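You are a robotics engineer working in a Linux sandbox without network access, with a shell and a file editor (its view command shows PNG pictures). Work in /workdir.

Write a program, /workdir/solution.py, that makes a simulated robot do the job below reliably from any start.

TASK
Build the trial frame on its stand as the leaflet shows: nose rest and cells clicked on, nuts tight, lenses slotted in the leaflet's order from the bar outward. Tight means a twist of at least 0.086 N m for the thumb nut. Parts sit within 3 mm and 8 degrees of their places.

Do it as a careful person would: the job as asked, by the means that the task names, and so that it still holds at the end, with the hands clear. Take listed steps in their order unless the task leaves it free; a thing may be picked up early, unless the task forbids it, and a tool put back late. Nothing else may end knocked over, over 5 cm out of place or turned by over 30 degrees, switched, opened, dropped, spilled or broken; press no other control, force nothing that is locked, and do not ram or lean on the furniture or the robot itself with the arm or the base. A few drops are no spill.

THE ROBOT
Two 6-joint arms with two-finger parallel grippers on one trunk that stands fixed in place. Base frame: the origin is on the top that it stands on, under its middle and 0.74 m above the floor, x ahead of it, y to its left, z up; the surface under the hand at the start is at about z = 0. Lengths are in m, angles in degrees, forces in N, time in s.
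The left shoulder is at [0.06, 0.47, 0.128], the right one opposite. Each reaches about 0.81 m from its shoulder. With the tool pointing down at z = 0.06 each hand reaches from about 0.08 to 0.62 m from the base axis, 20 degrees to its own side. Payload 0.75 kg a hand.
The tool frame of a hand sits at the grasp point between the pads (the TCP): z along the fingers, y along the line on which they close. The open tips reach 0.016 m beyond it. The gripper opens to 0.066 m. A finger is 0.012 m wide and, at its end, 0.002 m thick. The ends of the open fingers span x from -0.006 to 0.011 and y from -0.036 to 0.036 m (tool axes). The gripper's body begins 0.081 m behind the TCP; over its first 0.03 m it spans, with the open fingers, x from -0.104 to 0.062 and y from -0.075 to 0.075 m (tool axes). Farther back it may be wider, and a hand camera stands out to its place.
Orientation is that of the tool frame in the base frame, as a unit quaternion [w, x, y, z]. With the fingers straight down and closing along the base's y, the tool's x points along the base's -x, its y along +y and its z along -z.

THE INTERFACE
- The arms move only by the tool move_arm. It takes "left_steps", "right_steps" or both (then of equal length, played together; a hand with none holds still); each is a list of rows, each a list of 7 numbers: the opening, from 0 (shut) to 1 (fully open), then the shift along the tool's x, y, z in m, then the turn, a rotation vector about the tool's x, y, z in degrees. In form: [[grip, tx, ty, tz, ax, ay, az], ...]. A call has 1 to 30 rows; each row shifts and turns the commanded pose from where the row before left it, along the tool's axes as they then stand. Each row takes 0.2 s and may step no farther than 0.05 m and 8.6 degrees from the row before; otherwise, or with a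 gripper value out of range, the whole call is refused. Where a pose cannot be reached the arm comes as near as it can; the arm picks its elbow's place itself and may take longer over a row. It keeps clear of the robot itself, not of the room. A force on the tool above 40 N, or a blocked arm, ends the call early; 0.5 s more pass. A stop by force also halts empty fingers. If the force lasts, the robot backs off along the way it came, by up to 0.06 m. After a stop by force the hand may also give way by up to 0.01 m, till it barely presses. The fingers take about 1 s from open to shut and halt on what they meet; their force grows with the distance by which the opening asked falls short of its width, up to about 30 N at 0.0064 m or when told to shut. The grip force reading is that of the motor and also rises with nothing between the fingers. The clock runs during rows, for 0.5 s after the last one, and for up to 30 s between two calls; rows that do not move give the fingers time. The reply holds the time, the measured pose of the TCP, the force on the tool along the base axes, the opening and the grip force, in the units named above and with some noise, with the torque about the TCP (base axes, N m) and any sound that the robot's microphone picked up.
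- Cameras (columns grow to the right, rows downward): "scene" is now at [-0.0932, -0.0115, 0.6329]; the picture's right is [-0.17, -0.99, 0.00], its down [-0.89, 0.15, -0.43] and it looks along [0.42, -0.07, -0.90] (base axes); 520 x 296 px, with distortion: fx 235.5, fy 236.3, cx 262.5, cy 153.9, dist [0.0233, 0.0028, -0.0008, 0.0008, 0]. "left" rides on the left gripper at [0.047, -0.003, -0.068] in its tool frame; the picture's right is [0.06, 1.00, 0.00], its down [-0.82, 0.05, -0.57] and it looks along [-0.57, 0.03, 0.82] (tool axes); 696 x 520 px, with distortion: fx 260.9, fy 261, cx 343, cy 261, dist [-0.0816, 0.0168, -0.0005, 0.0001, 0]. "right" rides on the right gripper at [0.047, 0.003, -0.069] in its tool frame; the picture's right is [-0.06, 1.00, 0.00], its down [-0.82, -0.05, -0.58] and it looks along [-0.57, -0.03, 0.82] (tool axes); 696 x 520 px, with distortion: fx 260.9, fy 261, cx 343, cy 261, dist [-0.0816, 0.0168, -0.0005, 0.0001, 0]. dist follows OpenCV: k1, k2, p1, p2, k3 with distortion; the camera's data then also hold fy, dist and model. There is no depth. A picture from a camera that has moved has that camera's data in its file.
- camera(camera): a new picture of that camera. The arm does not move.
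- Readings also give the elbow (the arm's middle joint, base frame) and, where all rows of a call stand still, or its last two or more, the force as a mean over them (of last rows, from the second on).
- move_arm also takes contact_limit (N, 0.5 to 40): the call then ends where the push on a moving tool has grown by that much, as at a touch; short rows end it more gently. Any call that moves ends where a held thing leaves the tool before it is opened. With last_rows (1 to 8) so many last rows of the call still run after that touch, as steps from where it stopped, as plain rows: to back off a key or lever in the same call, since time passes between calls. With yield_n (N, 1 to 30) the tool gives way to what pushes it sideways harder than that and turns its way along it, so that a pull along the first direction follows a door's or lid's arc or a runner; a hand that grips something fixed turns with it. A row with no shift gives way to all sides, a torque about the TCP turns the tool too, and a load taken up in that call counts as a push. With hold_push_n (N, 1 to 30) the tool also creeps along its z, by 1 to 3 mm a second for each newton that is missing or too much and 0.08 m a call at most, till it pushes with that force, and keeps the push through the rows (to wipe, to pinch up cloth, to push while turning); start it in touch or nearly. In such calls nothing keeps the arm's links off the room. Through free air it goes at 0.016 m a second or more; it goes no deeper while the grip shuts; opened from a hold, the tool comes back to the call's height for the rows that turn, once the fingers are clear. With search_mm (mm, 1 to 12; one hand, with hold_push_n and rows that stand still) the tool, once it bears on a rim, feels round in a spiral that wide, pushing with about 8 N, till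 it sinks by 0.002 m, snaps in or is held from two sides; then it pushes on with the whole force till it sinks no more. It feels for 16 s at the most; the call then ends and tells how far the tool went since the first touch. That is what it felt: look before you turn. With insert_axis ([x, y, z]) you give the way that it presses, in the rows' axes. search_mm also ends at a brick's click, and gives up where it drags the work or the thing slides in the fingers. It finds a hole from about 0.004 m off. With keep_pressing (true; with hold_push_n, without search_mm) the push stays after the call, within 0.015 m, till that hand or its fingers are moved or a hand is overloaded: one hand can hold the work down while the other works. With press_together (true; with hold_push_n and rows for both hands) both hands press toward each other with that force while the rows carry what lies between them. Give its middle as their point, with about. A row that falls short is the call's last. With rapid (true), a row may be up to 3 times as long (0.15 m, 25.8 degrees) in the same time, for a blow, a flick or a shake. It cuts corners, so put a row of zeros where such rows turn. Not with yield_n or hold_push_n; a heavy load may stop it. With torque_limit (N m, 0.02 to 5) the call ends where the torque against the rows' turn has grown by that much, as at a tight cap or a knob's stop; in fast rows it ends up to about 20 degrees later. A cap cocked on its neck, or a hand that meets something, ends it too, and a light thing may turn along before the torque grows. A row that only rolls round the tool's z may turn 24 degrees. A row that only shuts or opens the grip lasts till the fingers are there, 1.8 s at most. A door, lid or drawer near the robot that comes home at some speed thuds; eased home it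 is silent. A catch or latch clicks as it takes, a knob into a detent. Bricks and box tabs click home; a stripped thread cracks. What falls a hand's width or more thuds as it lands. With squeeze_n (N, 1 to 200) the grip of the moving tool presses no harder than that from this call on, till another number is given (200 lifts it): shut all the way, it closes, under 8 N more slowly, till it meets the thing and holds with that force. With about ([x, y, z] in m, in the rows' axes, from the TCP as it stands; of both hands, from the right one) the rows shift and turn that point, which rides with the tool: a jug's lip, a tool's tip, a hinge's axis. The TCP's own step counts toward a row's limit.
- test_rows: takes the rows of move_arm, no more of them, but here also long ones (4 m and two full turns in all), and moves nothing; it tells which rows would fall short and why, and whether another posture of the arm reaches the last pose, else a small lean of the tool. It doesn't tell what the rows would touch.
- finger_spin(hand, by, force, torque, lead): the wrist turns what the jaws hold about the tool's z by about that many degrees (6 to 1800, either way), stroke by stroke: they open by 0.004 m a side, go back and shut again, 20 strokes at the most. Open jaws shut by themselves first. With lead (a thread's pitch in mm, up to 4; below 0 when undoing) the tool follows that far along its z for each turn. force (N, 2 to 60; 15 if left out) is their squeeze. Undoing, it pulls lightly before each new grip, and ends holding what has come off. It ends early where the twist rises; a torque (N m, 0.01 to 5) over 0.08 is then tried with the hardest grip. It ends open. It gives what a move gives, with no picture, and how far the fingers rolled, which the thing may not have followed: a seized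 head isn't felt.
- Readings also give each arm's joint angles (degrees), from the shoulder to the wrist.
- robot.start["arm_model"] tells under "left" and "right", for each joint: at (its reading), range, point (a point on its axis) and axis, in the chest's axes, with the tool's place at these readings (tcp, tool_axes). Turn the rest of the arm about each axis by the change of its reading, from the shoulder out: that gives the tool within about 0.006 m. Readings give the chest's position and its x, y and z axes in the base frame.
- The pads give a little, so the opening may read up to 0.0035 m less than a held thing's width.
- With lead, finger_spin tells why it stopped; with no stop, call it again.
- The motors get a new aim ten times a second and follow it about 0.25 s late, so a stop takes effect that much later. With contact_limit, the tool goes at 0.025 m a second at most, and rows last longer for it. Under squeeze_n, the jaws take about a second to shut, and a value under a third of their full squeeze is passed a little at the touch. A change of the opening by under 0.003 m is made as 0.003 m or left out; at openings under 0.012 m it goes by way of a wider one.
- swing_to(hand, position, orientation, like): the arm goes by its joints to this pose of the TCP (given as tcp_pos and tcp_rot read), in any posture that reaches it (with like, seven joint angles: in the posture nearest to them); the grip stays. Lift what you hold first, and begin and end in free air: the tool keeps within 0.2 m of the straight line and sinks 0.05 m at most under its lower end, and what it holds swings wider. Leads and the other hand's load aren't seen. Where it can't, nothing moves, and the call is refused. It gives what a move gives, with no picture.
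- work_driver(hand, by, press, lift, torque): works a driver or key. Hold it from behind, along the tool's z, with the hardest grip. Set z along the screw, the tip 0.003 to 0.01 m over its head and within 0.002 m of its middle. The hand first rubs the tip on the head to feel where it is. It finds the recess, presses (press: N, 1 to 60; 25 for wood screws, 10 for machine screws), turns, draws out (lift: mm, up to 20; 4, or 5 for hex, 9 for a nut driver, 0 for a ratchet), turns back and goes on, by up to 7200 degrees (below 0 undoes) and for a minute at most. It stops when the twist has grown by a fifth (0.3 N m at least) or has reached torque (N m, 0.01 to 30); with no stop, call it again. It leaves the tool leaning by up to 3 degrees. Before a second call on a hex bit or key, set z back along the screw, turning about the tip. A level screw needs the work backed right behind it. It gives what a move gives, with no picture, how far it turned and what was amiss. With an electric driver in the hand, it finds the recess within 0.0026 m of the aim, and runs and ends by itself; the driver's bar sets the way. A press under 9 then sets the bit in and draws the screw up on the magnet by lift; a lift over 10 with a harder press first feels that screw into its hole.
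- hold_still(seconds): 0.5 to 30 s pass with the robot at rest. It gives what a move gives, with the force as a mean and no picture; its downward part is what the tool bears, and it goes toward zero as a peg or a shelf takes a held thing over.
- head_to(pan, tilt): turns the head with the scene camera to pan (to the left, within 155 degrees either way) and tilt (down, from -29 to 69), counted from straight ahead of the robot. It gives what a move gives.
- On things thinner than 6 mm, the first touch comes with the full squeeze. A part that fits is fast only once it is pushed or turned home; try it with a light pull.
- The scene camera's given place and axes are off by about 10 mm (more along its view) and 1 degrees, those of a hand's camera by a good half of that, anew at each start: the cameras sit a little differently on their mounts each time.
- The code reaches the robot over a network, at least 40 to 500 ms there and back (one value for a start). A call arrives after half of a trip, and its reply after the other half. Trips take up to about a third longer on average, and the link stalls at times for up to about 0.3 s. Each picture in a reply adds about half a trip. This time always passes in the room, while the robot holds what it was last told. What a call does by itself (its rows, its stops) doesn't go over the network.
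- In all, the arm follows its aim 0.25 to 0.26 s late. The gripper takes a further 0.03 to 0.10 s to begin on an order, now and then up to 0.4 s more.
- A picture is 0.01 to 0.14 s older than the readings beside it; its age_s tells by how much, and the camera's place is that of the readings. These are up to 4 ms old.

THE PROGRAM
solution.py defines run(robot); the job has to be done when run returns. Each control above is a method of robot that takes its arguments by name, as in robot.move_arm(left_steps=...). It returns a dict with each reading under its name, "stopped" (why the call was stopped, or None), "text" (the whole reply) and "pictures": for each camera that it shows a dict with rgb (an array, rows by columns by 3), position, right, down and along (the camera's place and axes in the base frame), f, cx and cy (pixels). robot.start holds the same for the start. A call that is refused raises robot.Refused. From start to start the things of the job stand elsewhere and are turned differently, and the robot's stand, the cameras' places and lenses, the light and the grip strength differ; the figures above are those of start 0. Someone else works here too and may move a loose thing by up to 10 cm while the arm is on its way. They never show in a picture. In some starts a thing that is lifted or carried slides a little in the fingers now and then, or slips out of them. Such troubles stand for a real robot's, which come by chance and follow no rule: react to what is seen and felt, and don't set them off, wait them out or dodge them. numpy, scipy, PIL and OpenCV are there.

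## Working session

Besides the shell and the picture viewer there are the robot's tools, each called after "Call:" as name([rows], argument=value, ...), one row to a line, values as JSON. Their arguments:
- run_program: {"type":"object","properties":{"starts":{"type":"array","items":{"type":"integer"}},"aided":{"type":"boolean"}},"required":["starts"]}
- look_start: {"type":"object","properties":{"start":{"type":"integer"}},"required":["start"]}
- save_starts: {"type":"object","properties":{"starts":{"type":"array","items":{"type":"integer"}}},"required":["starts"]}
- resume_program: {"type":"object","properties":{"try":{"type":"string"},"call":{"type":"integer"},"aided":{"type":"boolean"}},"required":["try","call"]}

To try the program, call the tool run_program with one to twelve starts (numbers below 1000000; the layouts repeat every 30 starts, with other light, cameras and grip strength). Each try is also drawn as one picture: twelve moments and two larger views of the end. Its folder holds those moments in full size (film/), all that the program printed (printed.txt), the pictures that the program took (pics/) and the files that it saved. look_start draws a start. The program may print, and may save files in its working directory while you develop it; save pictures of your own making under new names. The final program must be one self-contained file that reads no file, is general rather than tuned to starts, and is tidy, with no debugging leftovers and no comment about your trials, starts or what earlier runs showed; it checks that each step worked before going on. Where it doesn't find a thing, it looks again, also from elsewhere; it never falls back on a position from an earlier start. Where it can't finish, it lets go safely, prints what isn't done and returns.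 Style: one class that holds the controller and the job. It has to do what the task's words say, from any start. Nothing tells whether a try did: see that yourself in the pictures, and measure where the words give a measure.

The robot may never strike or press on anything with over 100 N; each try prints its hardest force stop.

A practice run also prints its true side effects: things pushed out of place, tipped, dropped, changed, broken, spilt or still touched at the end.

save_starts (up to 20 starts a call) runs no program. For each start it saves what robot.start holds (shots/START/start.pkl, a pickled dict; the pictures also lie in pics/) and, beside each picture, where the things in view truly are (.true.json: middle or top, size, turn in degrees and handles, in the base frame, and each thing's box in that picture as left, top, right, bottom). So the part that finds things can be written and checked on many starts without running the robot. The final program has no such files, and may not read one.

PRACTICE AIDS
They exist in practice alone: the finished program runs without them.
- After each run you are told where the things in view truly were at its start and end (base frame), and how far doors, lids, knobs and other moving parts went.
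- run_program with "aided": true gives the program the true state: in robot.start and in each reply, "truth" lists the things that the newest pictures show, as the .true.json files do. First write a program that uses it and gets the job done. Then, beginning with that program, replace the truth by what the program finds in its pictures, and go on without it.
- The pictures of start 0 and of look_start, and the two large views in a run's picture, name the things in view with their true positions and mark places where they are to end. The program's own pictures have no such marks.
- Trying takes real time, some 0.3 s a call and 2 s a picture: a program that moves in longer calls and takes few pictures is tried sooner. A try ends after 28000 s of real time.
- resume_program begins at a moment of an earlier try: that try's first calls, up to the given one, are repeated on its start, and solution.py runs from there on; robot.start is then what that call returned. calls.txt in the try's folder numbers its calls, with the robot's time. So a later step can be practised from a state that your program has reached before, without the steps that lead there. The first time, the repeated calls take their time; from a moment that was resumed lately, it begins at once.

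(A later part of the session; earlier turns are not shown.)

```bash
cd /workdir && cat src/k_hands.py
```

```text
    # -- Handling the parts ----------------------------------------------------------------------

    def hover(self, arm, tool):
        """Travel to straight above a pose, with the hand and its load over the top of things."""
        height = max(30, CEILING - 10 - carry(tool, self.extent(arm))[:, 2].min())
        self.travel(arm, self.posture(arm, lifted(tool, height)))

    def glide(self, arm, tool, pace=12.0):
        self.follow(arm, self.line_to(arm, tool), pace)

    def back_off(self, arm, direction, distance):
        """Move away from something, first along the fingers if they are empty, whatever the commanded pose is."""
        first = self.place_of(arm) @ pose((0, 0, 0 if arm.load else -10))
        self.move(arm, self.line_to(arm, first, pose((distance - 10 * (not arm.load)) * direction) @ first), 10, learn=False)

    def see(self, arm, thing, *others):
        """Look at a part or a plate that has to show, and to be where it was; so has the hand's load."""
        def middle(node):
            return inv(self.place_of(arm)) @ self.place_of(node) @ pose(node.shape.middle)

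        before = {node: middle(node) for node in (thing, arm.load) if node}
        view = self.look(arm, thing, *others)
        for node, was in before.items():
            # A lens in the hand is seen edge on, if at all; the fingers' opening vouches for it.
            felt = node is arm.load and node.kind == 'lens' and abs(arm.opening - arm.bite) < 0.7
            if not felt and not any(seen is node or seen.parent is node for seen in view.seen):
                node.examined = False
                raise Setback(f'the {node.name} does not show')
            shift, turn = np.linalg.norm(np.split(gap(middle(node), was), 2), axis=1)
            if shift > 12 or (turn > 12 and node.kind != 'nut'):
                raise Setback(f'the {node.name} has moved')
        return view

    def approach(self, arm, target, along, keys, things, tolerance, aside=np.zeros(3)):
        """Bring the tool exactly to a pose from a little way off, looking on the way. The target gives that pose."""
        def before(distance, share=0):
            return pose(share * aside - distance * along) @ target()

        for attempt in range(4):
            trim = arm.trim if attempt else np.zeros(6)
            away = gap(target(), self.place_of(arm))[:3] @ along
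            self.follow(arm, self.line_to(arm, before(max(16, away - 12), 1), before(16, 1)), 10)
            if attempt == 0:
                self.see(arm, *things)
            arm.trim = trim
            for distance, share in (12, 0.3), (8.5, 0), (5.5, 0), (2.5, 0), (0, 0):
                self.check(arm, self.inch(arm, before(distance, share), keys.mean(0), along))
            if arm.load and attempt < 2:
                self.see(arm, *things)
            if np.linalg.norm(self.aside(arm, target(), keys, along), axis=1).max() < tolerance + 0.25 * attempt:
                return
        raise Setback(f'the {arm.name} hand does not come into line')

    def lower(self, arm, tool, key, depth, up=EZ):
        """Go on down to some depth below a pose, or till the hand bears on something or a clip snaps.

        Gives how high above the pose the key point of the tool stays.
        """
        def height(place):
            return (carry(place, key) - carry(tool, key)) @ up

        asked, here = height(links(arm.name, arm.wanted, arm.errors)[-1]), height(self.place_of(arm))
        free, self.touched = arm.force, True
        while here > 0.4 - depth and asked > here - 9 and 'snap' not in self.heard:
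            asked -= np.clip(here + depth, 0.8, 3)
            stopped = self.inch(arm, pose(asked * up) @ tool, key, -up)
            last, here = here, height(self.place_of(arm))
            self.note('lower', float(asked), float(here), arm.force, FrameBuilder.aside(self, arm, tool, key[None], up)[0])
            if stopped or ((arm.force - free) @ up > 6 and last - here < 0.8):
                break
        return here

    def press(self, arm, key, most, travel):
        """Press straight down ever harder, till a clip snaps or the hand has sunk by some way or slides aside."""
        start, lead = carry(self.place_of(arm), key), yielding(arm.name, arm.q, key, -EZ)
        rest = arm.q + drag(arm.q, np.sign(lead) * (0, 1, 1, 0, 0, 0)) + arm.bias[1]
        for push in range(4, 70, 4):
            shift = carry(self.place_of(arm), key) - start
            self.note('press', shift, float(arm.force[2]))
            if ('snap' in self.heard or not arm.sure or arm.force[2] > most
                    or shift[2] < -travel or np.linalg.norm(shift[:2]) > 2.5):
                break
            self.send(arm, [rest + push * lead])

    def take_hold(self, arm, thing, grasp):
        """Shut the fingers on a part, which they turn and centre between them."""
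        self.set_grip(arm, 0)
        if not max(0.8, grasp.width - 4.5) < arm.opening < grasp.width + 1.5:
            raise Setback(f'the {thing.name} is not between the fingers as it should be')
        local, pinch = inv(self.place_of(arm)) @ self.place_of(thing), carry(grasp.tool, BITE)
        axis = local[:3, :3] @ grasp.tool[:3, 1]
        turned = rot(unit(np.cross(axis, EY)) * angle_between(axis, EY)) @ local[:3, :3]
        local = pose(carry(local, pinch) * (1, 0, 1), turned) @ pose(-pinch)
        self.put(thing, arm, self.place_of(arm) @ local, 'held')
        self.loosen(thing, (1, 0.4, 1, 1, 3, 1.5))
        arm.load, arm.bite = thing, arm.opening
        thing.width, thing.examined, thing.reviews = grasp.width, True, 0
        for rider in self.riders(thing):
            rider.examined = False

    def let_go(self, arm, opening):
        self.relax(arm)
        arm.load = None
        self.set_grip(arm, opening)
        self.back_off(arm, EZ, 35)

    def pick(self, arm, thing, grasp, turn, opening):
        def target():
            return self.place_of(thing) @ grasp.tool

        self.lay(thing, self.place_of(thing) @ turn)
        thing.failed.append((arm, grasp))
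        arm.grip = opening / 66
        self.hover(arm, target())
        self.see(arm, thing)
        self.approach(arm, lambda: lifted(target(), 2), -EZ, BITE[None], [thing], 1.2)
        thing.examined = False
        # Where the fingertips have to come close to the top that the part lies on, they feel for that top.
        spare = self.headroom(target(), opening)
        if self.lower(arm, target(), BITE, 3 if spare < 1 else 0) > 3:
            raise Setback(f'the fingers do not get down beside the {thing.name}')
        self.relax(arm)
        self.take_hold(arm, thing, grasp)
        self.back_off(arm, EZ, 25)
        self.see(arm, thing)
        thing.failed.pop()

    def hand_over(self, thing, grasp, place):
        giver = thing.parent
        taker = self.other(giver)

        def target():
            return self.place_of(thing) @ grasp.tool

        self.travel(giver, joints_for(giver.name, place @ inv(thing.local), giver.errors))
        self.loosen(thing, CARRIED)
        self.see(giver, thing)
        taker.grip = min(66, grasp.width + 12) / 66
        self.travel(taker, joints_for(taker.name, target() @ pose((0, 0, -STAND_OFF)), taker.errors), beside=True)
        width = thing.width
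        try:
            self.see(taker, thing)
            self.glide(taker, target() @ pose((0, 0, -40)))
            self.see(taker, thing)
            self.approach(taker, target, target()[:3, 2], BITE[None], [thing], 1.2)
            self.take_hold(taker, thing, grasp)
        except Setback:
            thing.failed.append((taker, grasp))
            self.set_grip(taker, grasp.width + 12)
            self.back_off(taker, -self.place_of(taker)[:3, 2], STAND_OFF / 2)
            raise
        giver.load = None
        self.set_grip(giver, width + 10)
        self.back_off(giver, -self.place_of(giver)[:3, 2], STAND_OFF)
        self.see(taker, thing)

    def lay_down(self, arm, thing, place):
        """Put a part down on the bench, to take it anew."""
        def target():
            return place @ inv(thing.local)

        self.hover(arm, target())
        self.loosen(thing, CARRIED)
        self.see(arm, thing)
        self.glide(arm, lifted(target(), 9))
        self.lower(arm, target(), BITE, 4)
        self.lay(thing, place)
        self.let_go(arm, thing.width + 12)
        thing.examined = thing in self.look(arm, thing).seen

    def set_aside(self, arm):
        """Put down on a bare spot, by feel, what a hand holds in a way that is not known or of no use."""
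        thing = arm.load
        found = next(filter(None, (self.viewpoint(arm, spot, 150, tilts=(9,)) for spot in self.bare_spots(thing))), None)
        if found is None:
            raise Setback(f'there is no room to put the {thing.name} down')
        self.travel(arm, found[1])
        tool = lifted(self.place_of(arm), 19 - self.place_of(arm)[2, 3])
        self.glide(arm, lifted(tool, min(2 * thing.shape.radius, CEILING - 30)))
        self.lower(arm, tool, BITE, 0)
        self.lose(thing)
        self.let_go(arm, thing.width + 20)

    # -- Fitting the parts -----------------------------------------------------------------------

    def see_seat(self, arm, thing):
        """Look at the place where a part goes. The bar is free to roll a little in its pockets."""
        bar = self.parts[0]
        if thing is bar:
            self.see(arm, self.stand)
            return
        self.loosen(bar, (0.1, 0.2, 0, 1.5, 0, 0))
        view = self.see(arm, self.stand, thing.base, bar, thing)
        sound = self.seated(bar) if bar in view.seen else self.fit(view, bar).count < 200
        if self.touched and not sound:
            bar.examined = self.touched = False
            raise Setback('the bar is not as it was')

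    def rises(self, thing, place=None):
        """How high each of the spots on top of a part stands above where it belongs."""
        tops, place = SEATS[thing.kind].tops, self.place_of(thing) if place is None else place
        return (carry(inv(self.goal_of(thing)) @ place, tops) - tops)[:, 2]

    def height_of(self, thing):
        """How high a part stands on its seat: a nut by the turns that it has left, any other by its looks."""
        return thing.run * NUT_LEAD if thing.kind == 'nut' else self.rises(thing).max()

    def seated(self, thing, place=None):
        shift, turn = self.misfit(thing, self.place_of(thing) if place is None else place)
        return np.linalg.norm(shift) < 2.6 and turn < 7 and self.rises(thing, place).max() < 2.4

    def expect_seated(self, thing, height):
        self.put(thing, thing.base, self.goal_of(thing) @ pose(height * EZ), 'placed')
        self.loosen(thing, SEATS[thing.kind].play)

    def insert(self, arm, thing, offset, opening):
        """Bring the part in the hand onto its seat, or to an offset from that, and let it go."""
        seat, beside = SEATS[thing.kind], DITHER[thing.misses % len(DITHER)]
        entry, (_, back, up) = seat.entry - offset[2, 3], self.goal_of(thing)[:3, :3].T

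        def target(height=0.0):
            return self.goal_of(thing) @ pose((*beside, height)) @ offset @ inv(thing.local)

        self.hover(arm, pose(seat.behind * back) @ target(entry))
        self.loosen(thing, CARRIED)
        self.see_seat(arm, thing)
        keys = carry(thing.local, seat.keys)
        self.approach(arm, lambda: target(entry + 1.5), -up, keys, [self.stand, thing.base], 0.8, seat.behind * back)
        height = offset[2, 3] + self.lower(arm, target(), keys.mean(0), 0 if seat.drop else 3, up)
        if height > seat.catch and 'snap' not in self.heard:
            thing.misses += 1
            raise Setback(f'the {thing.name} does not go in')
        over_seat = np.linalg.norm(carry(inv(thing.local), BITE)[:2]) < 5
        if thing.kind in CLIPS and over_seat and angle_between(self.place_of(arm)[:3, 2], -EZ) < 20:
            self.press(arm, carry(thing.local, (0, 0, 0)), 24, 3.5)
        thing.done = thing.kind in CLIPS and 'snap' in self.heard
        thing.run, thing.pushes = NUT_RUN, 0
        self.expect_seated(thing, 0 if thing.done else seat.left)
        self.let_go(arm, opening)
        self.check_fit(arm, thing)

    def check_fit(self, arm, thing):
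        """See how a part sits once the hand has left it; where that is not plain, it is left to be examined."""
        shows = thing in self.look(arm, thing.base, thing).seen
        self.note('sits', shows, *self.misfit(thing, self.place_of(thing)), self.rises(thing))
        if thing.kind in FASTENED:
            thing.examined = thing.done or (shows and self.in_seat(thing, self.place_of(thing)))
        else:
            thing.examined = thing.done = thing.done or (shows and self.seated(thing))

    def come_down_on(self, thing, spot, key, opening, upright, headings=range(0, 360, 20), stop=3):
        """Bring a point of an empty hand to just above a spot of a part that is on its seat."""
        arm, local = self.stance(thing, spot, key, opening, upright, headings)

        def target(height=0.0):
            return self.goal_of(thing) @ pose((height + self.height_of(thing)) * EZ) @ local

        arm.grip = opening / 66
        self.hover(arm, target())
        self.see_seat(arm, thing)
        self.approach(arm, lambda: target(stop), -EZ, key[None], [self.stand, thing.base, thing], 0.8)
        return arm, target()

    def push_home(self, thing):
        """Press a part down with the shut fingers, each time a little harder."""
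        rises = self.rises(thing)
        arm, tool = self.come_down_on(thing, SEATS[thing.kind].tops[rises.argmax()], TIP, 0, 1)
        rise = self.height_of(thing)
        rise += self.lower(arm, tool, TIP, rise + 3.5)
        thing.pushes += 1
        thing.done = abs(rise) < 2.4 and np.sum(rises > 2.4) < 2
        if thing.kind in CLIPS:
            self.press(arm, TIP, 29 + 4 * thing.pushes, rise + 3)
            thing.done = 'snap' in self.heard or (thing.done and thing.pushes > 3)
        self.expect_seated(thing, 0 if thing.done else np.clip(rise, 0, 8))
        self.relax(arm)
        self.back_off(arm, EZ, 35)
        self.check_fit(arm, thing)

    def straighten(self, cell):
        """Stand the tabs of a cell's lenses upright, by closing the fingers loosely on all of them from both sides."""
        arm, _ = self.come_down_on(cell, (0, -19.4, -3.7), TIP, 41, 2, headings=(-90, 90), stop=0)
        for opening in 28, 21, 15.5, 28, 41:
            self.set_grip(arm, opening)
        self.back_off(arm, EZ, 35)

    def surround(self, nut, key):
        """Bring the open fingers down around a nut; gives the arm, and how far it can roll back and forth there."""
        def clear(angle):
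            q = arm.q - SIDE[arm.name] * angle * np.eye(6)[5]
            return abs(q[5]) < 160 and self.hand_gap(arm, q, NUT_WIDTH + 10) > 0

        # A hand that is too far out along the bar would lever the bar's other end out of its pocket.
        arm, tool = self.come_down_on(nut, (-0.8 * np.sign(nut.goal[0, 3]), 0, 5.5), key, NUT_WIDTH + 10, 4)
        self.lower(arm, tool, key, 0)
        self.relax(arm)
        back, forth = (max([0, *itertools.takewhile(clear, range(8 * way, 400 * way, 8 * way))], key=abs)
                       for way in (-1, 1))
        if forth - back < 30:
            raise Setback(f'there is no room to turn the {nut.name}')
        return arm, back, forth

    def leave_nut(self, arm, nut):
        self.set_grip(arm, NUT_WIDTH + 10)
        self.expect_seated(nut, self.height_of(nut))
        self.back_off(arm, EZ, 25)
        self.check_fit(arm, nut)

    def run_down(self, nut):
        """Run a nut some way down its stud, in long strokes with a light grip."""
        arm, back, forth = self.surround(nut, np.array([0.3, 0, 16]))
        count = math.ceil(min(nut.run, 1200) / (forth - back))
        stroke = min(nut.run, 1200) // count
        for k in range(count):
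            self.roll(arm, NUT_WIDTH + 10, -stroke if k else back)
            nut.run -= stroke
            self.roll(arm, NUT_WIDTH - 2.5, stroke)
            self.note('stroke', stroke, nut.run, float(arm.opening), arm.force)
        self.leave_nut(arm, nut)

    def tighten(self, nut):
        """Turn a nut on in small steps with the hardest grip, till the wrist feels that it is tight."""
        arm, back, forth = self.surround(nut, np.array([1.7, 0, 16]))
        back, twists = max(back, -30), [0.0] * 8
        count = (min(forth, 30) - back) // 3
        for k in range(4 * count):
            if k % count == 0:
                self.roll(arm, NUT_WIDTH + 10, -3 * count if k else back)
            self.roll(arm, 0, 3)
            if not NUT_WIDTH - 4 < arm.opening < NUT_WIDTH + 2:
                nut.examined = False
                raise Setback(f'the {nut.name} is not between the fingers')
            twists.append(-arm.torque @ links(arm.name, arm.q)[-1][:3, 2] - WRIST_FRICTION)
            nut.done = np.mean(twists[-3:]) > 1.4 * TIGHT or np.mean(twists[-8:]) > TIGHT
            if nut.done:
                break
        self.note('twists', len(twists) - 8, ' '.join(f'{t * 100:.0f}' for t in twists[8:]), arm.force)
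        self.leave_nut(arm, nut)
```

```bash
cd /workdir && cat src/l_job.py src/i_find.py
```

```text
    # -- The job ---------------------------------------------------------------------------------

    def add_parts(self):
        """The parts in the leaflet's order, each with the thing that it goes on and its pose there."""
        sides = (-1, 'left'), (1, 'right')
        bar = self.add_thing('bar', 'bar', self.stand, pose((0, -30, 76)))
        self.add_thing('nose rest', 'nose rest', bar, pose())
        cells = {side: self.add_thing(word + ' cell', 'cell', bar, pose((32 * side, 0, 0))) for side, word in sides}
        for (model, z), (side, word) in itertools.product((('side arm', 0), ('nut', 3)), sides):
            self.add_thing(f'{word} {model}', model, bar, pose((70 * side, 0, z)))
        for slot, side in itertools.product(range(3), cells):
            name = LENS_ORDER[side][slot] + ' lens'
            self.add_thing(name, name, cells[side], pose((0, -12.4 - 7 * slot, -36.3)))
        return self.things[len(self.plates):]

    def recover(self):
        """After a setback: let go of what is not held properly, and get the hands up and free."""
        for arm in self.arms:
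            if arm.load and arm.opening < arm.bite - min(3, arm.bite / 2):
                self.lose(arm.load)
            if arm.load is None and 66 * arm.grip < arm.opening - 0.5:
                self.set_grip(arm, arm.opening + 8)
            path = self.rise(arm, arm.q)
            if len(path) > 1:
                self.move(arm, path, 12, learn=False)

    def attempt(self, step, *arguments):
        """Do a step, and after a setback get the hands free again; tells whether the step went through."""
        self.heard = ''
        try:
            step(*arguments)
        except Setback as setback:
            self.trouble = str(setback)
            self.note('SETBACK', setback)
            self.recover()
            return False
        return True

    def review_load(self, arm):
        """Have another look at a part that did not show in the hand, against the bare bench."""
        thing = arm.load
        thing.reviews += 1
        view = thing.reviews < 4 and self.look_at(self.bare_spots(thing)[0], 150, arms=[arm])
        thing.examined = bool(view) and thing in view.seen
        if not thing.examined:
            self.set_aside(arm)

    def make_way(self, thing):
        """There is no way to a part's place: put it down anew, look again, or take a loose neighbour away."""
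        def apart(part):
            return -depth_in(part.shape, carry(inv(self.place_of(part)) @ self.place_of(thing), thing.shape.hull), 40).max()

        thing.examined, thing.impasses = False, thing.impasses + 1
        if thing.state == 'held':
            self.set_aside(thing.parent)
        elif thing.impasses > 1:
            loose = [part for part in self.parts if part is not thing and part.state == 'loose' and part.kind != 'lens']
            for part in sorted((part for part in loose if apart(part) < 40), key=apart):
                if not part.examined:
                    self.examine(part)
                if part.state == 'loose' and (ways := self.ways_to_pick(part)):
                    min(ways.values(), key=lambda way: way[0])[1]()
                    break

    def advance(self, thing):
        """Do the next thing that a part needs."""
        holder = next((arm for arm in self.arms if arm.load and arm.load is not thing), None)
        if not all(plate.examined for plate in self.plates):
            self.survey()
        elif holder:
            self.set_aside(holder)
        elif thing.state == 'unseen':
            self.find(thing)
        elif thing.state == 'held' and not thing.examined:
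            self.review_load(thing.parent)
        elif not thing.examined:
            self.examine(thing)
        elif thing.state != 'placed':
            (self.plan(thing) or functools.partial(self.make_way, thing))()
        elif thing.kind == 'nut':
            (self.run_down if thing.run > 30 else self.tighten)(thing)
        elif thing.kind == 'lens' or thing.pushes > (5 if self.seated(thing) else 1):
            self.lay(thing, self.place_of(thing))
        else:
            self.push_home(thing)

    def undone(self):
        return [part for part in self.parts if not (part.done and part.examined)]

    def work(self):
        """Go on with the first part that is not done; tells whether all got done within a fair number of steps."""
        while self.undone():
            thing = self.undone()[0]
            thing.steps += 1
            if thing.steps + 3 * thing.impasses > MOST_STEPS:
                return False
            self.attempt(self.advance, thing)
        return True

    def check_frame(self):
        """Look over the finished frame from several sides; a part that does not show in its seat is to be examined."""
        views = self.look_around(carry(self.place_of(self.stand), (0, -25, 60)), 170, 3)
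        for part in self.parts:
            fit = views and self.seat_fit(views, part)
            part.examined = bool(fit) and merit(fit) > FAINT and self.seated(part, fit.place)
            self.note('final', part.name, part.examined, float(merit(fit)), fit.count, *self.misfit(part, fit.place))

    def build(self):
        """The whole job. Whatever comes of it, the hands end empty and clear, and what is not done is told."""
        if any(self.attempt(self.get_bearings) for _ in range(3)) and self.work():
            for cell in (part for part in self.parts if part.kind == 'cell'):
                self.attempt(self.straighten, cell) or self.attempt(self.straighten, cell)
            self.attempt(self.check_frame)
            self.work()
        for arm in self.arms:
            for _ in range(2):
                if arm.load:
                    self.attempt(self.set_aside, arm)
        for arm in self.arms:
            self.attempt(self.park, arm)
        if self.undone():
            print('Not done:', ', '.join(part.name for part in self.undone()) + '. Last trouble:', self.trouble)

    # -- Finding the parts -----------------------------------------------------------------------

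    def pivoted(self, view, thing):
        """The best fit of a held part that has pivoted about the pinch or rolled over between the fingers."""
        pinch, place = self.place_of(thing.parent) @ pose(BITE), self.place_of(thing)
        roll = 90 * thing.local[:3, :3] @ lengthwise(thing.shape)
        turns = [angle * EY for angle in range(-80, 81, 20) if angle] + [roll, -roll]
        return max((self.fit(view, thing, 20, pinch @ pose(turn=turn) @ inv(pinch) @ place, LEEWAY['held'])
                    for turn in turns), key=merit)

    def track(self, view, thing):
        """Follow a part in a new view, where it was or near that; tells whether it shows."""
        spread = LEEWAY['edge on' if thing.kind == 'lens' and thing is view.arm.load else thing.state]
        near = self.fit(view, thing)
        far = self.fit(view, thing, 20, spread=spread) if merit(near) < 0.7 else near
        best = max(merit(near), merit(far))
        if spread is LEEWAY['held'] and best < 0.45 and thing.kind != 'nut':
            turned = self.pivoted(view, thing)
            if merit(turned) > max(0.42, best + 0.12) and turned.count > 1.5 * thing.shape.radius:
                self.shift_to(view, thing, turned, spread)
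                return True
        if merit(near) > max(PLAIN, best - 0.08) and self.accept(view, thing, near, 25):
            return True
        if merit(far) < PLAIN + 0.05 or far.count < 1.5 * thing.shape.radius:
            return False
        self.loosen(thing, spread)
        return self.accept(view, thing, far)

    def look(self, arm, *things):
        """Take a picture and follow in it the plates, the hand's load and some parts; view.seen tells which show."""
        view = self.snap(arm)
        view.seen = self.track_plates(view)
        for thing in dict.fromkeys((arm.load, *things)):
            if thing in self.parts and thing.state != 'unseen' and self.track(view, thing):
                view.seen.append(thing)
        return view

    def look_at(self, target, distance, things=(), arms=None, **angles):
        """Look at a point with the handiest empty hand; gives None where none can."""
        target, options = np.array(target, float), []
        for arm in arms or [arm for arm in self.arms if arm.load is None]:
            found = self.viewpoint(arm, target, distance, **angles)
            if found:
                options.append((found[0] - 0.3 * SIDE[arm.name] * target[1], arm.name, arm, found[1]))
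        if not options:
            return None
        arm, q = min(options)[2:]
        if arm.load is None:
            arm.grip = 1.0
        self.travel(arm, q)
        return self.look(arm, *things)

    def look_around(self, target, distance, count):
        """Views of a point from several sides."""
        views, anchors, headings = [], [], list(range(-180, 180, 30))
        while len(views) < count:
            view = self.look_at(target, distance, tilts=(24, 12, 36, 0), headings=headings)
            if view is None:
                break
            views.append(view)
            plate = next((thing for thing in view.seen if thing in self.plates), None)
            anchors.append((plate, inv(self.place_of(plate)) @ view.pose))
            tool = self.place_of(view.arm)
            headings = [h for h in headings if abs(wrap(h + 90 - yaw_of(tool[:, 1:]))) > 70]
        for view, (plate, local) in zip(views, anchors):
            view.pose = self.place_of(plate) @ local
        return views

    def lay(self, thing, place):
        """Take a part to lie loose at about a place, and to go along with the plate that it is on."""
        middle = carry(place, thing.shape.middle)
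        under = [plate for plate in self.plates if plate.state != 'unseen'
                 and np.all(np.abs(carry(inv(self.place_of(plate)), middle)[:2]) < PLATES[plate.name][1])]
        self.put(thing, under[0] if under else None, place, 'loose')
        self.loosen(thing, (1.5, 1.5, 0.7, 2, 2, 3))

    def lose(self, thing):
        """Note that a part is not where it was."""
        if thing.state != 'unseen':
            thing.last_seen = carry(self.place_of(thing), thing.shape.middle)
            self.put(thing, None, self.place_of(thing), 'unseen')
        thing.examined = thing.done = False
        for arm in self.arms:
            if arm.load is thing:
                arm.load = None

    def search(self, things, middle, half):
        """Look over a square of the bench for parts: first on their holders, then lying loose."""
        views = self.look_around((*middle, 15), 1.6 * half, 3)
        if not views:
            return
        fits = [(thing, self.best_fit(views, thing, [home], (1.5, 1.5, 0.5, 2, 3, 2)))
                for thing in things for home in self.homes_of(thing)]
        for thing, fit in sorted((f for f in fits if f[1]), key=lambda f: -merit(f[1])):
            if thing.state == 'unseen' and merit(fit) > PLAIN + 0.05 and self.vacant(thing, fit.place, 3):
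                self.lay(thing, fit.place)
                thing.examined = True
        for thing in things:
            if thing.state == 'unseen':
                fit = self.sweep_for(views, thing, middle - half, middle + half)
                if fit and merit(fit) > PLAIN:
                    self.lay(thing, fit.place)

    def goal_of(self, thing):
        """The pose in the room at which a part belongs. A side arm lies level, however the bar rolls in its pockets."""
        goal = self.place_of(thing.base) @ thing.goal
        if thing.kind == 'side arm':
            return pose(carry(goal, 8 * EZ) - 8 * EZ, self.place_of(self.stand)[:3, :3])
        return goal

    def misfit(self, thing, place):
        """By how much a part at a place is off its seat: the shift where it meets the seat, and its turn."""
        seat = SEATS[thing.kind]
        key = pose(seat.keys.mean(0))
        off = inv(self.goal_of(thing) @ key) @ place @ key
        return off[:3, 3], np.linalg.norm(rotvec(off) * seat.heed)

    def in_seat(self, thing, place):
        """Whether a part at a place is on its seat, if not yet quite down."""
        if thing.base.state == 'unseen':
            return False
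        shift, turn = self.misfit(thing, place)
        return turn < 10 and np.linalg.norm(shift[:2]) < 3.3 and -4 < shift[2] < SEATS[thing.kind].entry - 2

    def take_place(self, thing, place):
        """Take a part to be where it has been seen."""
        if self.in_seat(thing, place):
            self.put(thing, thing.base, place, 'placed')
            self.loosen(thing, SEATS[thing.kind].play)
        else:
            self.lay(thing, place)
        thing.examined = True
        thing.done = thing.state == 'placed' and (thing.done if thing.kind in FASTENED else self.seated(thing))

    def seat_fit(self, views, thing):
        """The best fit of a part on or about its seat. One that was seen to sit well has the benefit of the doubt."""
        place, middle = self.place_of(thing), pose(thing.shape.middle)
        starts = [pose(shift) for shift in itertools.product((0,), (0, -7, 7), (0, 7))]
        starts += [middle @ pose(turn=angle * lengthwise(thing.shape)) @ inv(middle) for angle in (-90, -45, 45, 90)]
        home = self.fit_in(views, thing, self.goal_of(thing), SEATS[thing.kind].play)
        benefit = thing.done * self.seated(thing, home.place) * (0.2 if thing.kind == 'lens' else 0.07)
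        best = max((self.fit_in(views, thing, place @ start, LEEWAY['placed']) for start in starts), key=merit)
        return home if merit(home) + benefit > merit(best) else best

    def examine(self, thing):
        """Look closely at a part from several sides and settle how it lies."""
        views = self.look_around(carry(self.place_of(thing), thing.shape.middle), 110 + 1.3 * thing.shape.radius, 3)
        place, fits = self.place_of(thing), []
        middle = carry(place, thing.shape.middle)[:2]
        if views and thing.state == 'placed':
            fits = [self.seat_fit(views, thing)]
        elif views:
            fits = [self.best_fit(views, thing, [place], (3, 3, 2, 7, 7, 8)),
                    self.sweep_for(views, thing, middle - 30, middle + 30)]
        fit = max((fit for fit in fits if fit), key=merit, default=None)
        # The more has gone wrong with a part, the plainer it has to show.
        least = PLAIN + 0.05 * min(3, thing.impasses + len(thing.failed))
        if fit is None or merit(fit) < (FAINT if thing.done and self.in_seat(thing, fit.place) else least):
            self.lose(thing)
            thing.blanks.append(middle)
        else:
            self.take_place(thing, fit.place)

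    def find(self, thing):
        """Search for a part where it was last seen and then all over the bench."""
        spots = [(self.place_of(plate)[:2, 3], 170) for plate in self.plates]
        spots += [(np.array((x, y)), 150) for x in (150, 380) for y in (0, 240, -240)]
        near = self.homes_of(thing)[0][:2, 3] if thing.last_seen is None else thing.last_seen[:2]
        thing.blanks = []
        for middle, half in [(near, 130)] + sorted(spots, key=lambda spot: np.linalg.norm(spot[0] - near)):
            self.search([thing], middle, half)
            if thing.state != 'unseen' and not thing.examined:
                self.examine(thing)
            if thing.state != 'unseen':
                return
        raise Setback(f'the {thing.name} is nowhere to be seen')

    def survey(self):
        """Look over the bench from high up till the stand and both boards have shown."""
        for x, y in (310, -200), (310, 200), (310, 0), (220, -260), (220, 260), (400, -100), (400, 100), (180, 0):
            if all(plate.examined for plate in self.plates) and all(arm.examined for arm in self.arms):
                return
            view = self.look_at((x, y, 0), 400, arms=[arm for arm in self.arms if not arm.examined], headings=(0,))
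            if view:
                view.seen += self.find_plates(view, [p for p in self.plates if not p.examined and p not in view.seen])
                for node in view.seen + [view.arm] * bool(view.seen):
                    node.examined = True
        for plate in self.plates:
            if not plate.examined:
                raise Setback(f'the {plate.name} is nowhere to be seen')

    def get_bearings(self):
        """Calibrate the cameras, then find the stand, the boards, the leaflet and the parts."""
        for arm in self.arms:
            for attempt in range(3):
                if self.calibrate(arm, None if attempt else self.robot.start['pictures'][arm.name]).support > 0.4:
                    break
                self.anchor(arm)
                self.set_grip(arm, 40 - 20 * attempt)
        self.survey()
        for arm in self.arms:
            side = SIDE[arm.name]
            view = self.look_at((540, 60 * side, 100), 400, arms=[arm], tilts=(50,), headings=(-20 * side,))
            leaflet = view and leaflet_pose(view)
            if leaflet is not None:
                self.leaflet = leaflet
                break
        for board, half in (self.parts_board, 180), (self.lens_board, 150):
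            kept = [part for part in self.parts if HOMES[part.kind][0] == board.name]
            self.search(kept, self.place_of(board)[:2, 3], half)
```

```bash
cd /workdir && cat src/e_things.py src/j_plan.py
```

```text
# ---------------------------------------------------------------------------
# The job, as the leaflet shows it.
# ---------------------------------------------------------------------------

SHAPES = {'stand': make_shape(stand_solids()), 'parts board': make_shape(parts_board_solids()),
          'lens board': make_shape(lens_board_solids()), 'bar': make_shape(bar_solids()),
          'nose rest': make_shape(nose_rest_solids()), 'cell': make_shape(cell_solids()),
          'side arm': make_shape(side_arm_solids()), 'nut': make_shape(nut_solids())}
# Material and half size of the three flat things that the parts stand on.
PLATES = {'stand': ('teal', (91.7, 79.7)), 'parts board': ('wood', (99.8, 99.8)),
          'lens board': ('wood', (99.8, 99.8))}
# Lenses from the bar outward, for the cells on the left and on the right as seen from the front.
LENS_ORDER = {-1: ('red', 'yellow', 'green'), 1: ('black', 'blue', 'white')}
SHAPES.update({colour + ' lens': make_shape(lens_solids(colour)) for side in LENS_ORDER.values() for colour in side})
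# Where the parts are kept: the board and the poses on it.
HOMES = {'bar': ('lens board', [pose((0, 62, 32))]), 'nose rest': ('parts board', [pose((66, -72, 54.3))]),
         'cell': ('parts board', [pose((55, 12, 70)), pose((55, 78, 70))]),
         'side arm': ('parts board', [pose((-42, -65, 43)), pose((-80, -65, 43))]),
         'nut': ('parts board', [pose((2, -75, PLATE_TOP)), pose((2, -35, PLATE_TOP))])}
HOMES['lens'] = 'lens board', [pose((x, y, 27.3)) for x in (-62, 0, 62) for y in (-8, -68)]
# The directions of each kind of part that can point up when it lies loose.
RESTS = {'bar': [EZ, EY], 'nut': [EZ, -EZ, EY], 'lens': [EY, (0.95, 0, -0.31), (-0.95, 0, -0.31)],
         'nose rest': [(0, -0.94, -0.35), (0, 0.9, 0.44), (-0.99, 0, -0.11), (0.99, 0, -0.11)],
         'cell': [EY, (0, 0.85, -0.53), (0, -0.96, 0.28), EZ, (0.91, 0.05, -0.4), (-0.91, 0.05, -0.4)],
         'side arm': [(0, 0.21, 0.98), EX, -EX, -EZ]}
# Those of them in which it is safe to lay the part down for a new grip.
STEADY = {'bar': RESTS['bar'], 'nut': RESTS['nut'], 'lens': [], 'nose rest': RESTS['nose rest'],
          'cell': RESTS['cell'][:3], 'side arm': RESTS['side arm'][:3]}
# Where each kind of part may be pinched: the middle between the fingers, the closing axis, the width and a cost.
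PINCHES = {
    'bar': [((x, 0, -4), EY, 9.8, abs(x) / 2) for x in (0, -15, 15, -30, 30, -52, 52)]
           + [((x, 0, -5.9), EZ, 11.8, 15) for x in (-32, 32)],
    'nose rest': [((x, 0, -1.5), EY, 16.7, abs(x)) for x in (0, -2.5, 2.5)]
                 + [((0, y, 1), EX, 11.8, 5 + abs(y)) for y in (0, -3, 3)] + [((0, 0, 9.5), EX, 10.3, 15)]
                 + [((x, 13, -34), EY, 13.3, 8) for x in (-6, 6)]
                 + [((0, 7.65, -19), EY, 3.3, 12), ((0, 7.65, -19), EX, 5.8, 12), ((0, 13, -38.5), EX, 21.5, 20)],
    'cell': [((0, 0, -1.5), EY, 16.7, 0), ((0, 0, -1), EX, 15.6, 10), ((0, -20, -56), EX, 16.4, 25)]
            + [((0, y, -37), EX, 46.4, 0) for y in (-9, -22)]
            + [((x, -18.5, -39), EY, 25.6, 10) for x in (-20, 20)]
            + [(rot((0, a, 0)) @ (0, -5.5, -19.7) - 35.7 * EZ, rot((0, a, 0)) @ EZ, 7.2, 30)
               for a in (-138, -42, 42, 138)],
    'side arm': [((0, y, 5.5), EX, 8.8, abs(y - 55) / 3) for y in (35, 55, 90)]
                + [((0, y, 4.9), EZ, 9.4, abs(y - 60) / 3) for y in (35, 60, 88)],
    'nut': [((0, 0, 8.5), EX, 15.6, 0), ((0, 0, 8.5), EY, 15.6, 2), ((0, 0, 5), EX, 15.6, 5), ((0, 0, 6), EZ, 12, 20)],
    'lens': [((0, 0, 38), EY, 2.7, 0), ((0, 0, 26), EY, 2.7, 10), ((0, 0, -13), EY, 2.7, 20)]
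            + [((x, 0, 0), EY, 2.7, 25) for x in (-16, 16)] + [((0, y, 0), EX, 37.7, 10) for y in (-3, 3)]}
# The point of the tool that goes to a pinch's middle, and the middle of the shut fingers' end.
BITE, TIP = np.array([3.2, 0, 12]), np.array([3.4, 0, 16])


def seat_of(entry, keys, tops, play, behind=0, drop=0, catch=4.5, left=0, heed=(1, 1, 1)):
    """How a kind of part goes in.

    entry: the height at which it meets its seat; keys: its points that have to be in line by then;
    tops: where it can be pressed; play: how it may lie once it is in; behind: how far behind the seat
    it comes down at first; drop: the most that it may be dropped; catch: how high it may stay when
    lowered; left: how high it stays till it is fastened; heed: how much its turn about each axis counts.
    """
    return SimpleNamespace(entry=entry, keys=np.array(keys, float), tops=np.array(tops, float), play=play,
                           behind=behind, drop=drop, catch=catch, left=left, heed=heed)


SEATS = {
    'bar': seat_of(8, [(-70, 0, -12), (70, 0, -12)], [(-55, 0, 0), (55, 0, 0)], (0.6, 0.4, 0.3, 1, 0.2, 0.3),
                   catch=3.5, heed=(0.4, 1, 1)),
    'nose rest': seat_of(11, [(-6, 0, -11), (6, 0, -11)], [(0, 0, 11.8)], (1, 0.4, 0.4, 1, 1, 1), 6, left=1),
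    'cell': seat_of(11, [(-8, 0, -11), (8, 0, -11)], [(0, 0, 4)], (1, 0.4, 0.4, 1, 1, 1), -7, left=1),
    'side arm': seat_of(11, [(0, 0, 0), (0, 80, 0)], [(0, 28, 9.6)], (0.6, 0.6, 0.3, 0.4, 1, 0.6)),
    'nut': seat_of(8, [(0, 0, 0)], [(0, 0, 12)], (0.4, 0.4, 1.5, 2, 2, 0.1), catch=6.8, left=4.2, heed=(1, 1, 0)),
    'lens': seat_of(15.5, [(-17, 0, -8), (17, 0, -8)], [(0, 0, 40.6)], (0.8, 0.6, 0.4, 1.5, 3, 1.5), -7,
                    drop=10, catch=14, heed=(1, 0.3, 1))}
CLIPS = 'nose rest', 'cell'
FASTENED = *CLIPS, 'nut'
MOST_STEPS = 30
# Where a part is aimed beside its seat, after it has not gone in so many times.
DITHER = [(0, 0), (0, 0), (1.3, 0), (-1.3, 0), (0, 0.9), (0, -0.9)]
# A nut's width, its way down for each degree, and the degrees that it turns freely before it nears the side arm.
NUT_WIDTH, NUT_LEAD, NUT_RUN = 15.6, 0.7 / 360, 2110
# The twist that makes a nut tight, and what the wrist's own friction adds to its reading.
TIGHT, WRIST_FRICTION = 0.086, 0.024
# The leaflet is a card that leans back from its lower edge; all else on the bench is lower than the ceiling.
LEAFLET_LEAN, LEAFLET_HALF, LEAFLET_HEIGHT = 27, 214, 300
LEAFLET_DRAWINGS = [(153, 38), (25, 42), (-128, 42)] + [(y, z) for y in (153, 52, -50, -151) for z in (124, 212)]
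CEILING = 118
# Where the hands pass a part, how far from it the taking hand starts, and the least cost of changing the hold.
MEETING, STAND_OFF, PASSING = (230, 0, 180), 90, 70
# The merit from which a part counts as seen, in the open and among the others on the frame.
PLAIN, FAINT = 0.3, 0.2
# How far a part is looked for around its pose, and how it may shift in the fingers on the way.
LEEWAY = {'loose': (6, 6, 1.5, 4, 4, 10), 'held': (4, 1, 4, 3, 15, 3), 'placed': (2, 2, 3, 3, 3, 3),
          'edge on': (0.7, 0.3, 3, 1, 2, 1)}
CARRIED = (0.4, 0.1, 0.8, 0.3, 1.5, 0.3)
# Nuts and side arms turn less than that: these shares of the leeway count for their turns.
STAUNCH = {('nut', 'held'): (0.1, 0.1, 0.1), ('nut', 'loose'): (0.15, 0.15, 1), ('nut', 'unseen'): (0.15, 0.15, 1),
           ('side arm', 'held'): (0.3, 0.15, 0.3)}


def leaflet_pose(view):
    """The pose of the leaflet's lower edge, found by its dark drawings on light paper; None if not in view."""
    around = [(-15, 0), (15, 0), (0, -6), (-45, 6), (45, 6), (0, -28)]
    spots = carry(turn_y(LEAFLET_LEAN), [(0, y + dy, z + dz) for y, z in LEAFLET_DRAWINGS for dy, dz in around])
    feet = level_grid(np.arange(340, 640, 5.0), np.arange(-220, 320, 5.0), 0).reshape(-1, 1, 3)
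    light, found = np.log(cv2.GaussianBlur(view.grey, (0, 0), 1.5) + 10), []
    for yaw in range(-30, 31, 2):
        pixels = pixels_of(view, feet + spots @ rot((0, 0, yaw)).T)
        level, clear = (sample(image, pixels).reshape(len(feet), -1, 6) for image in (light, view.clear))
        contrast = np.minimum(level[..., 3:].min(2) - level[..., :3].max(2), level[..., 3:].min(2) - level.max(2) + 0.4)
        score = np.mean(ramp(contrast, 0, 0.35) * clear.min(2), 1)
        found.append((score.max(), yaw, score.argmax()))
    score, yaw, k = max(found)
    return turn_z(yaw, feet[k, 0]) if score > 0.35 else None


@functools.cache
def grasps_of(model, kind):
    """The ways to hold a kind of part: poses of the tool in its frame, at every slant about each closing axis."""
    grasps = []
    for (middle, axis, width, cost), slant, flip in itertools.product(PINCHES[kind], range(0, 360, 15), (1, -1)):
        y, z = flip * axis, rot(slant * axis) @ (EX if axis[1] else EY)
        tool = pose(middle, np.c_[np.cross(y, z), y, z]) @ pose(-BITE)
        if hand_clearance(carry(inv(tool), SHAPES[model].cloud), width + 1.4, width + 8) > 0.2:
            grasps.append(Node(tool=tool, width=width, cost=cost))
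    return grasps


def turns_of(kind):
    """The turns that leave a kind of part as it was."""
    return [turn_z(angle) for angle in range(0, 180 if kind == 'nut' else 1, 30)]


@functools.cache
def hands_apart(giver, taker):
    """The least room between a hand that holds a part and one that comes along its own axis to take it."""
    if giver.tool[:3, 2] @ taker.tool[:3, 2] > 0.55:
        return 0.0
    least = 8.0
    for back in (0, 10, 25, 50):
        relative = inv(giver.tool) @ taker.tool @ pose((0, 0, -back))
        least = min(least, hand_clearance(carry(relative, hand_cloud(taker.width + 12)), giver.width, giver.width + 8, 8))
        if least > 0:
            least = min(least, hand_clearance(carry(inv(relative), hand_cloud(giver.width)), taker.width, taker.width + 12, 8))
        if least <= 0:
            break
    return least


@functools.cache
def rests_for(model, kind, grasp):
    """The resting poses in which a part can be laid on the bench, or taken from it, with a grasp."""
    rests = [resting_pose(SHAPES[model], unit(up)) for up in STEADY[kind]]
    return {k: rest for k, rest in enumerate(rests) if (rest @ grasp.tool)[2, 2] < -0.6
            and abs((rest @ grasp.tool)[2, 1]) < 0.2 and carry(rest @ grasp.tool, hand_hull(grasp.width + 12))[:, 2].min() > 0.6}

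    # -- Planning how to hold a part -------------------------------------------------------------

    def obstacles(self, thing, middle):
        """Points on the other things near a spot."""
        aloft = [rider for arm in self.arms for rider in self.riders(arm)]
        points = np.vstack([carry(self.place_of(other), other.shape.cloud) for other in self.things
                            if other is not thing and other.state != 'unseen' and other not in aloft])
        return points[np.linalg.norm(points - middle, axis=1) < 260]

    def headroom(self, tool, opening):
        """How far a hand stays above the bench and the plates; the palm is given 6 mm more room."""
        hull = carry(tool, hand_hull(opening))
        floor = np.zeros(len(hull))
        for plate in self.plates:
            over = np.abs(carry(inv(self.place_of(plate)), hull)[:, :2]) < PLATES[plate.name][1]
            floor[over.all(1)] = PLATE_TOP
        return (hull[:, 2] - floor - 6 * (np.arange(len(hull)) < len(PALM.hull))).min()

    def clearance(self, points, tool, narrow, wide):
        """How far a hand stays from some points and from what is under it while it opens from narrow to wide."""
        return min(self.headroom(tool, wide) + 1.2, hand_clearance(carry(inv(tool), points), narrow, wide))

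    def posture_cost(self, arm, tools, opening):
        """What it costs to have the tool at some poses, nearness to the joints' limits and to the room counted."""
        postures = [joints_for(arm.name, tool, arm.errors) for tool in tools]
        leeway = min(map(slack, postures))
        if leeway < 0 or np.abs(postures[-1] - postures[0]).max() > 70:
            return math.inf
        free = self.hand_gap(arm, postures[0], opening)
        return math.inf if free < 0 else max(0, 12 - leeway) ** 2 / 5 + max(0, 25 - free) ** 2 / 12

    def way_down(self, arm, tool, width, points, rooms, height):
        """The cost of bringing a hand straight down to a pose and how wide to open it there; None if it cannot."""
        lean = angle_between(tool[:3, 2], -EZ)
        cost = math.inf if lean > 66 else self.posture_cost(arm, [tool, lifted(tool, height)], width + rooms[-1])
        ways = []
        for room in rooms if cost < math.inf else ():
            wide, clear = min(66, width + room), math.inf
            for z in (0, 7, 16, 30, 50):
                clear = min(clear, self.clearance(points, lifted(tool, z), width, wide))
                if clear < 0.2:
                    break
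            else:
                tight = 5 * max(0, 4 - clear) + 50 * max(0, 1.4 - clear) + (rooms[0] - room) / 2
                ways.append((cost + lean ** 2 / 100 + tight, wide))
            if clear > 2.5:
                break
        return min(ways, default=None)

    def ways_to_pick(self, thing):
        """For each hold (arm, grasp) with which a part can be picked up: its cost and that step."""
        place, ways = self.place_of(thing), {}
        points, own = self.obstacles(thing, place[:3, 3]), carry(place, thing.shape.cloud)
        for arm, grasp, turn in itertools.product(self.arms, grasps_of(thing.model, thing.kind), turns_of(thing.kind)):
            tool = place @ turn @ grasp.tool
            way = abs(tool[2, 1]) < 0.72 and self.way_down(arm, tool, grasp.width, points, (24, 14, 8), 12)
            if way and all(hand_clearance(carry(inv(lifted(tool, z)), own), way[1], way[1]) > 1 for z in (5, 12, 22)):
                cost = way[0] + grasp.cost + 40 * abs(tool[2, 1]) + 40 * thing.failed.count((arm, grasp))
                if cost < ways.get((arm, grasp), (math.inf,))[0]:
                    ways[arm, grasp] = cost, functools.partial(self.pick, arm, thing, grasp, turn, way[1])
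        return ways

    def way_to_fit(self, thing, points, hold):
        """The cost of fitting a part with a hold, and that step; None if it cannot be."""
        (arm, grasp), seat, ways = hold, SEATS[thing.kind], []
        for turn, drop in itertools.product(turns_of(thing.kind), range(seat.drop + 1)):
            tool = self.goal_of(thing) @ lifted(turn, drop) @ grasp.tool
            way = self.way_down(arm, tool, grasp.width, points, (14, 6), seat.entry - drop + 12)
            if way:
                ways.append((way[0] + 8 * drop, functools.partial(self.insert, arm, thing, lifted(turn, drop), way[1])))
        return min(ways, key=lambda way: way[0], default=None)

    def stance(self, thing, spot, key, opening, upright, headings):
        """The best arm and pose, in the frame of a part's seat, to put a point of an empty hand on a spot."""
        seat = self.goal_of(thing) @ pose(self.height_of(thing) * EZ)
        at = carry(seat, spot)
        points, ways = self.obstacles(thing, at), []
        for arm, lean, heading in itertools.product(self.arms, (0, 2, 4, 7, 10, 15, 22), headings):
            tool = leaning(arm.name, pose(at, rot((0, 0, yaw_of(seat) + heading)) @ DOWN) @ pose(-key), at, lean)
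            way = self.way_down(arm, tool, max(0, opening - 10), points, (min(10, opening),), 8)
            if way:
                cost = way[0] + upright * lean + np.abs(joints_for(arm.name, tool, arm.errors) - arm.q).sum() / 30
                ways.append((cost, len(ways), arm, inv(seat) @ tool))
        if not ways:
            raise Setback(f'no hand gets at the {thing.name}')
        return min(ways)[2:]

    def meeting(self, thing, giver, taker):
        """A pose of a part in free air at which two holds can have it at once, with its cost; None if there is none."""
        left, right = (dict((giver, taker))[arm].tool[:3, 2] for arm in self.arms)
        across = unit(right - left)
        ahead = unit(np.cross(across, 0.01 * giver[1].tool[:3, 0] - left - right))
        axes = np.c_[ahead, across, np.cross(ahead, across)]
        found = []
        for roll, pitch, yaw in itertools.product((0, -20, 20, -40, 40), (0, -30, 30, -60, 60), (0, -30, 30)):
            place = pose(MEETING, rot((0, 0, yaw)) @ rot((roll, 0, 0)) @ rot((0, pitch, 0)) @ axes.T) @ pose(-thing.shape.middle)
            cost = (abs(roll) + abs(pitch) + abs(yaw)) / 10
            for arm, grasp in giver, taker:
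                tools = [place @ grasp.tool @ pose((0, 0, -back)) for back in (0, STAND_OFF)]
                low = carry(tools[0], hand_hull(66))[:, 2].min() < CEILING
                cost += math.inf if low or cost == math.inf else self.posture_cost(arm, tools, 66)
            found.append((cost, len(found), place))
            if cost < 5:
                break
        cost, _, place = min(found)
        return None if cost == math.inf else (cost, place)

    def bare_spots(self, thing):
        """Spots of the bench with nothing near, the roomiest first."""
        points = self.obstacles(thing, np.array([230, 0, 0]))[::9, :2]
        spots = level_grid(np.arange(150, 420, 15.0), np.arange(-150, 151, 15.0), 0).reshape(-1, 3)
        room = np.linalg.norm(spots[:, None, :2] - points, axis=2).min(1)
        for plate in self.plates:
            room[np.all(np.abs(carry(inv(self.place_of(plate)), spots)[:, :2]) < PLATES[plate.name][1], 1)] = 0
        room[np.hypot(spots[:, 0] - 230, spots[:, 1]) > 200] = 0
        best = np.argsort(np.abs(spots[:, 1]) / 8 + np.abs(spots[:, 0] - 220) / 8 - np.minimum(room, thing.shape.radius + 60))
        return [spots[k] for k in best if room[k] >= min(room.max(), thing.shape.radius + 15)][:40:8]

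    def ways_to_pass(self, thing):
        """A function that gives the cost of going from one hold of a part to another, and that step."""
        spots = [(spot, self.obstacles(thing, spot)) for spot in self.bare_spots(thing)]

        @functools.cache
        def on_bench(arm, grasp, rest, spot, yaw):
            place = turn_z(yaw, spots[spot][0]) @ rests_for(thing.model, thing.kind, grasp)[rest]
            way = self.way_down(arm, place @ grasp.tool, grasp.width, spots[spot][1], (14,), 12)
            return way[0] if way else math.inf, place

        def way_to_pass(giver, taker):
            apart = 0 if giver[0] is taker[0] else hands_apart(giver[1], taker[1])
            found = apart > 1.5 and self.meeting(thing, giver, taker)
            ways = []
            if found:
                cost = PASSING + found[0] + 1.5 * (8 - apart) ** 2 + 40 * thing.failed.count(taker)
                ways.append((cost, functools.partial(self.hand_over, thing, taker[1], found[1])))
            rests = set.intersection(*(set(rests_for(thing.model, thing.kind, grasp)) for _, grasp in (giver, taker)))
            for where in itertools.product(rests, range(len(spots)), range(0, 360, 30)):
                cost, place = on_bench(*giver, *where)
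                if cost < math.inf and (cost := cost + on_bench(*taker, *where)[0]) < math.inf:
                    ways.append((PASSING + 15 + cost, functools.partial(self.lay_down, giver[0], thing, place)))
                    if cost < 60:
                        break
            return min(ways, key=lambda way: way[0], default=None)

        return way_to_pass

    def plan(self, thing):
        """The first step of the cheapest way to get a part to its place, from hold to hold; None if there is none."""
        points = self.obstacles(thing, self.goal_of(thing)[:3, 3])
        if thing.state == 'held':
            hold = thing.parent, Node(tool=inv(thing.local), width=thing.width, cost=0)
            way = self.way_to_fit(thing, points, hold)
            if way:
                return way[1]
            starts = {hold: (0, None)}
        else:
            starts = self.ways_to_pick(thing)
        holds = list(itertools.product(self.arms, grasps_of(thing.model, thing.kind)))
        ends = {hold: way[0] for hold in holds if (way := self.way_to_fit(thing, points, hold))}
        way_to_pass, queue, reached, order = self.ways_to_pass(thing), [], set(), itertools.count()
        detour = 1.5 * PASSING + min(ends.values(), default=math.inf)

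        def enqueue(cost, hold, step, giver=None):
            """With a giver, the cost of passing from that hold is still to be added."""
            guess = cost + PASSING * bool(giver) + min(ends.get(hold, math.inf), detour)
            heapq.heappush(queue, (guess, next(order), cost, hold, step, giver))

        for hold, (cost, step) in starts.items():
            enqueue(cost, hold, step)
        while queue and ends:
            _, _, cost, hold, step, giver = heapq.heappop(queue)
            if hold in reached:
                continue
            if giver:
                if way := way_to_pass(giver, hold):
                    enqueue(cost + way[0], hold, step or way[1])
            elif ends.get(hold, math.inf) <= detour:
                return step
            else:
                reached.add(hold)
                for taker in holds:
                    enqueue(cost + taker[1].cost, taker, step, hold)
        return None
```

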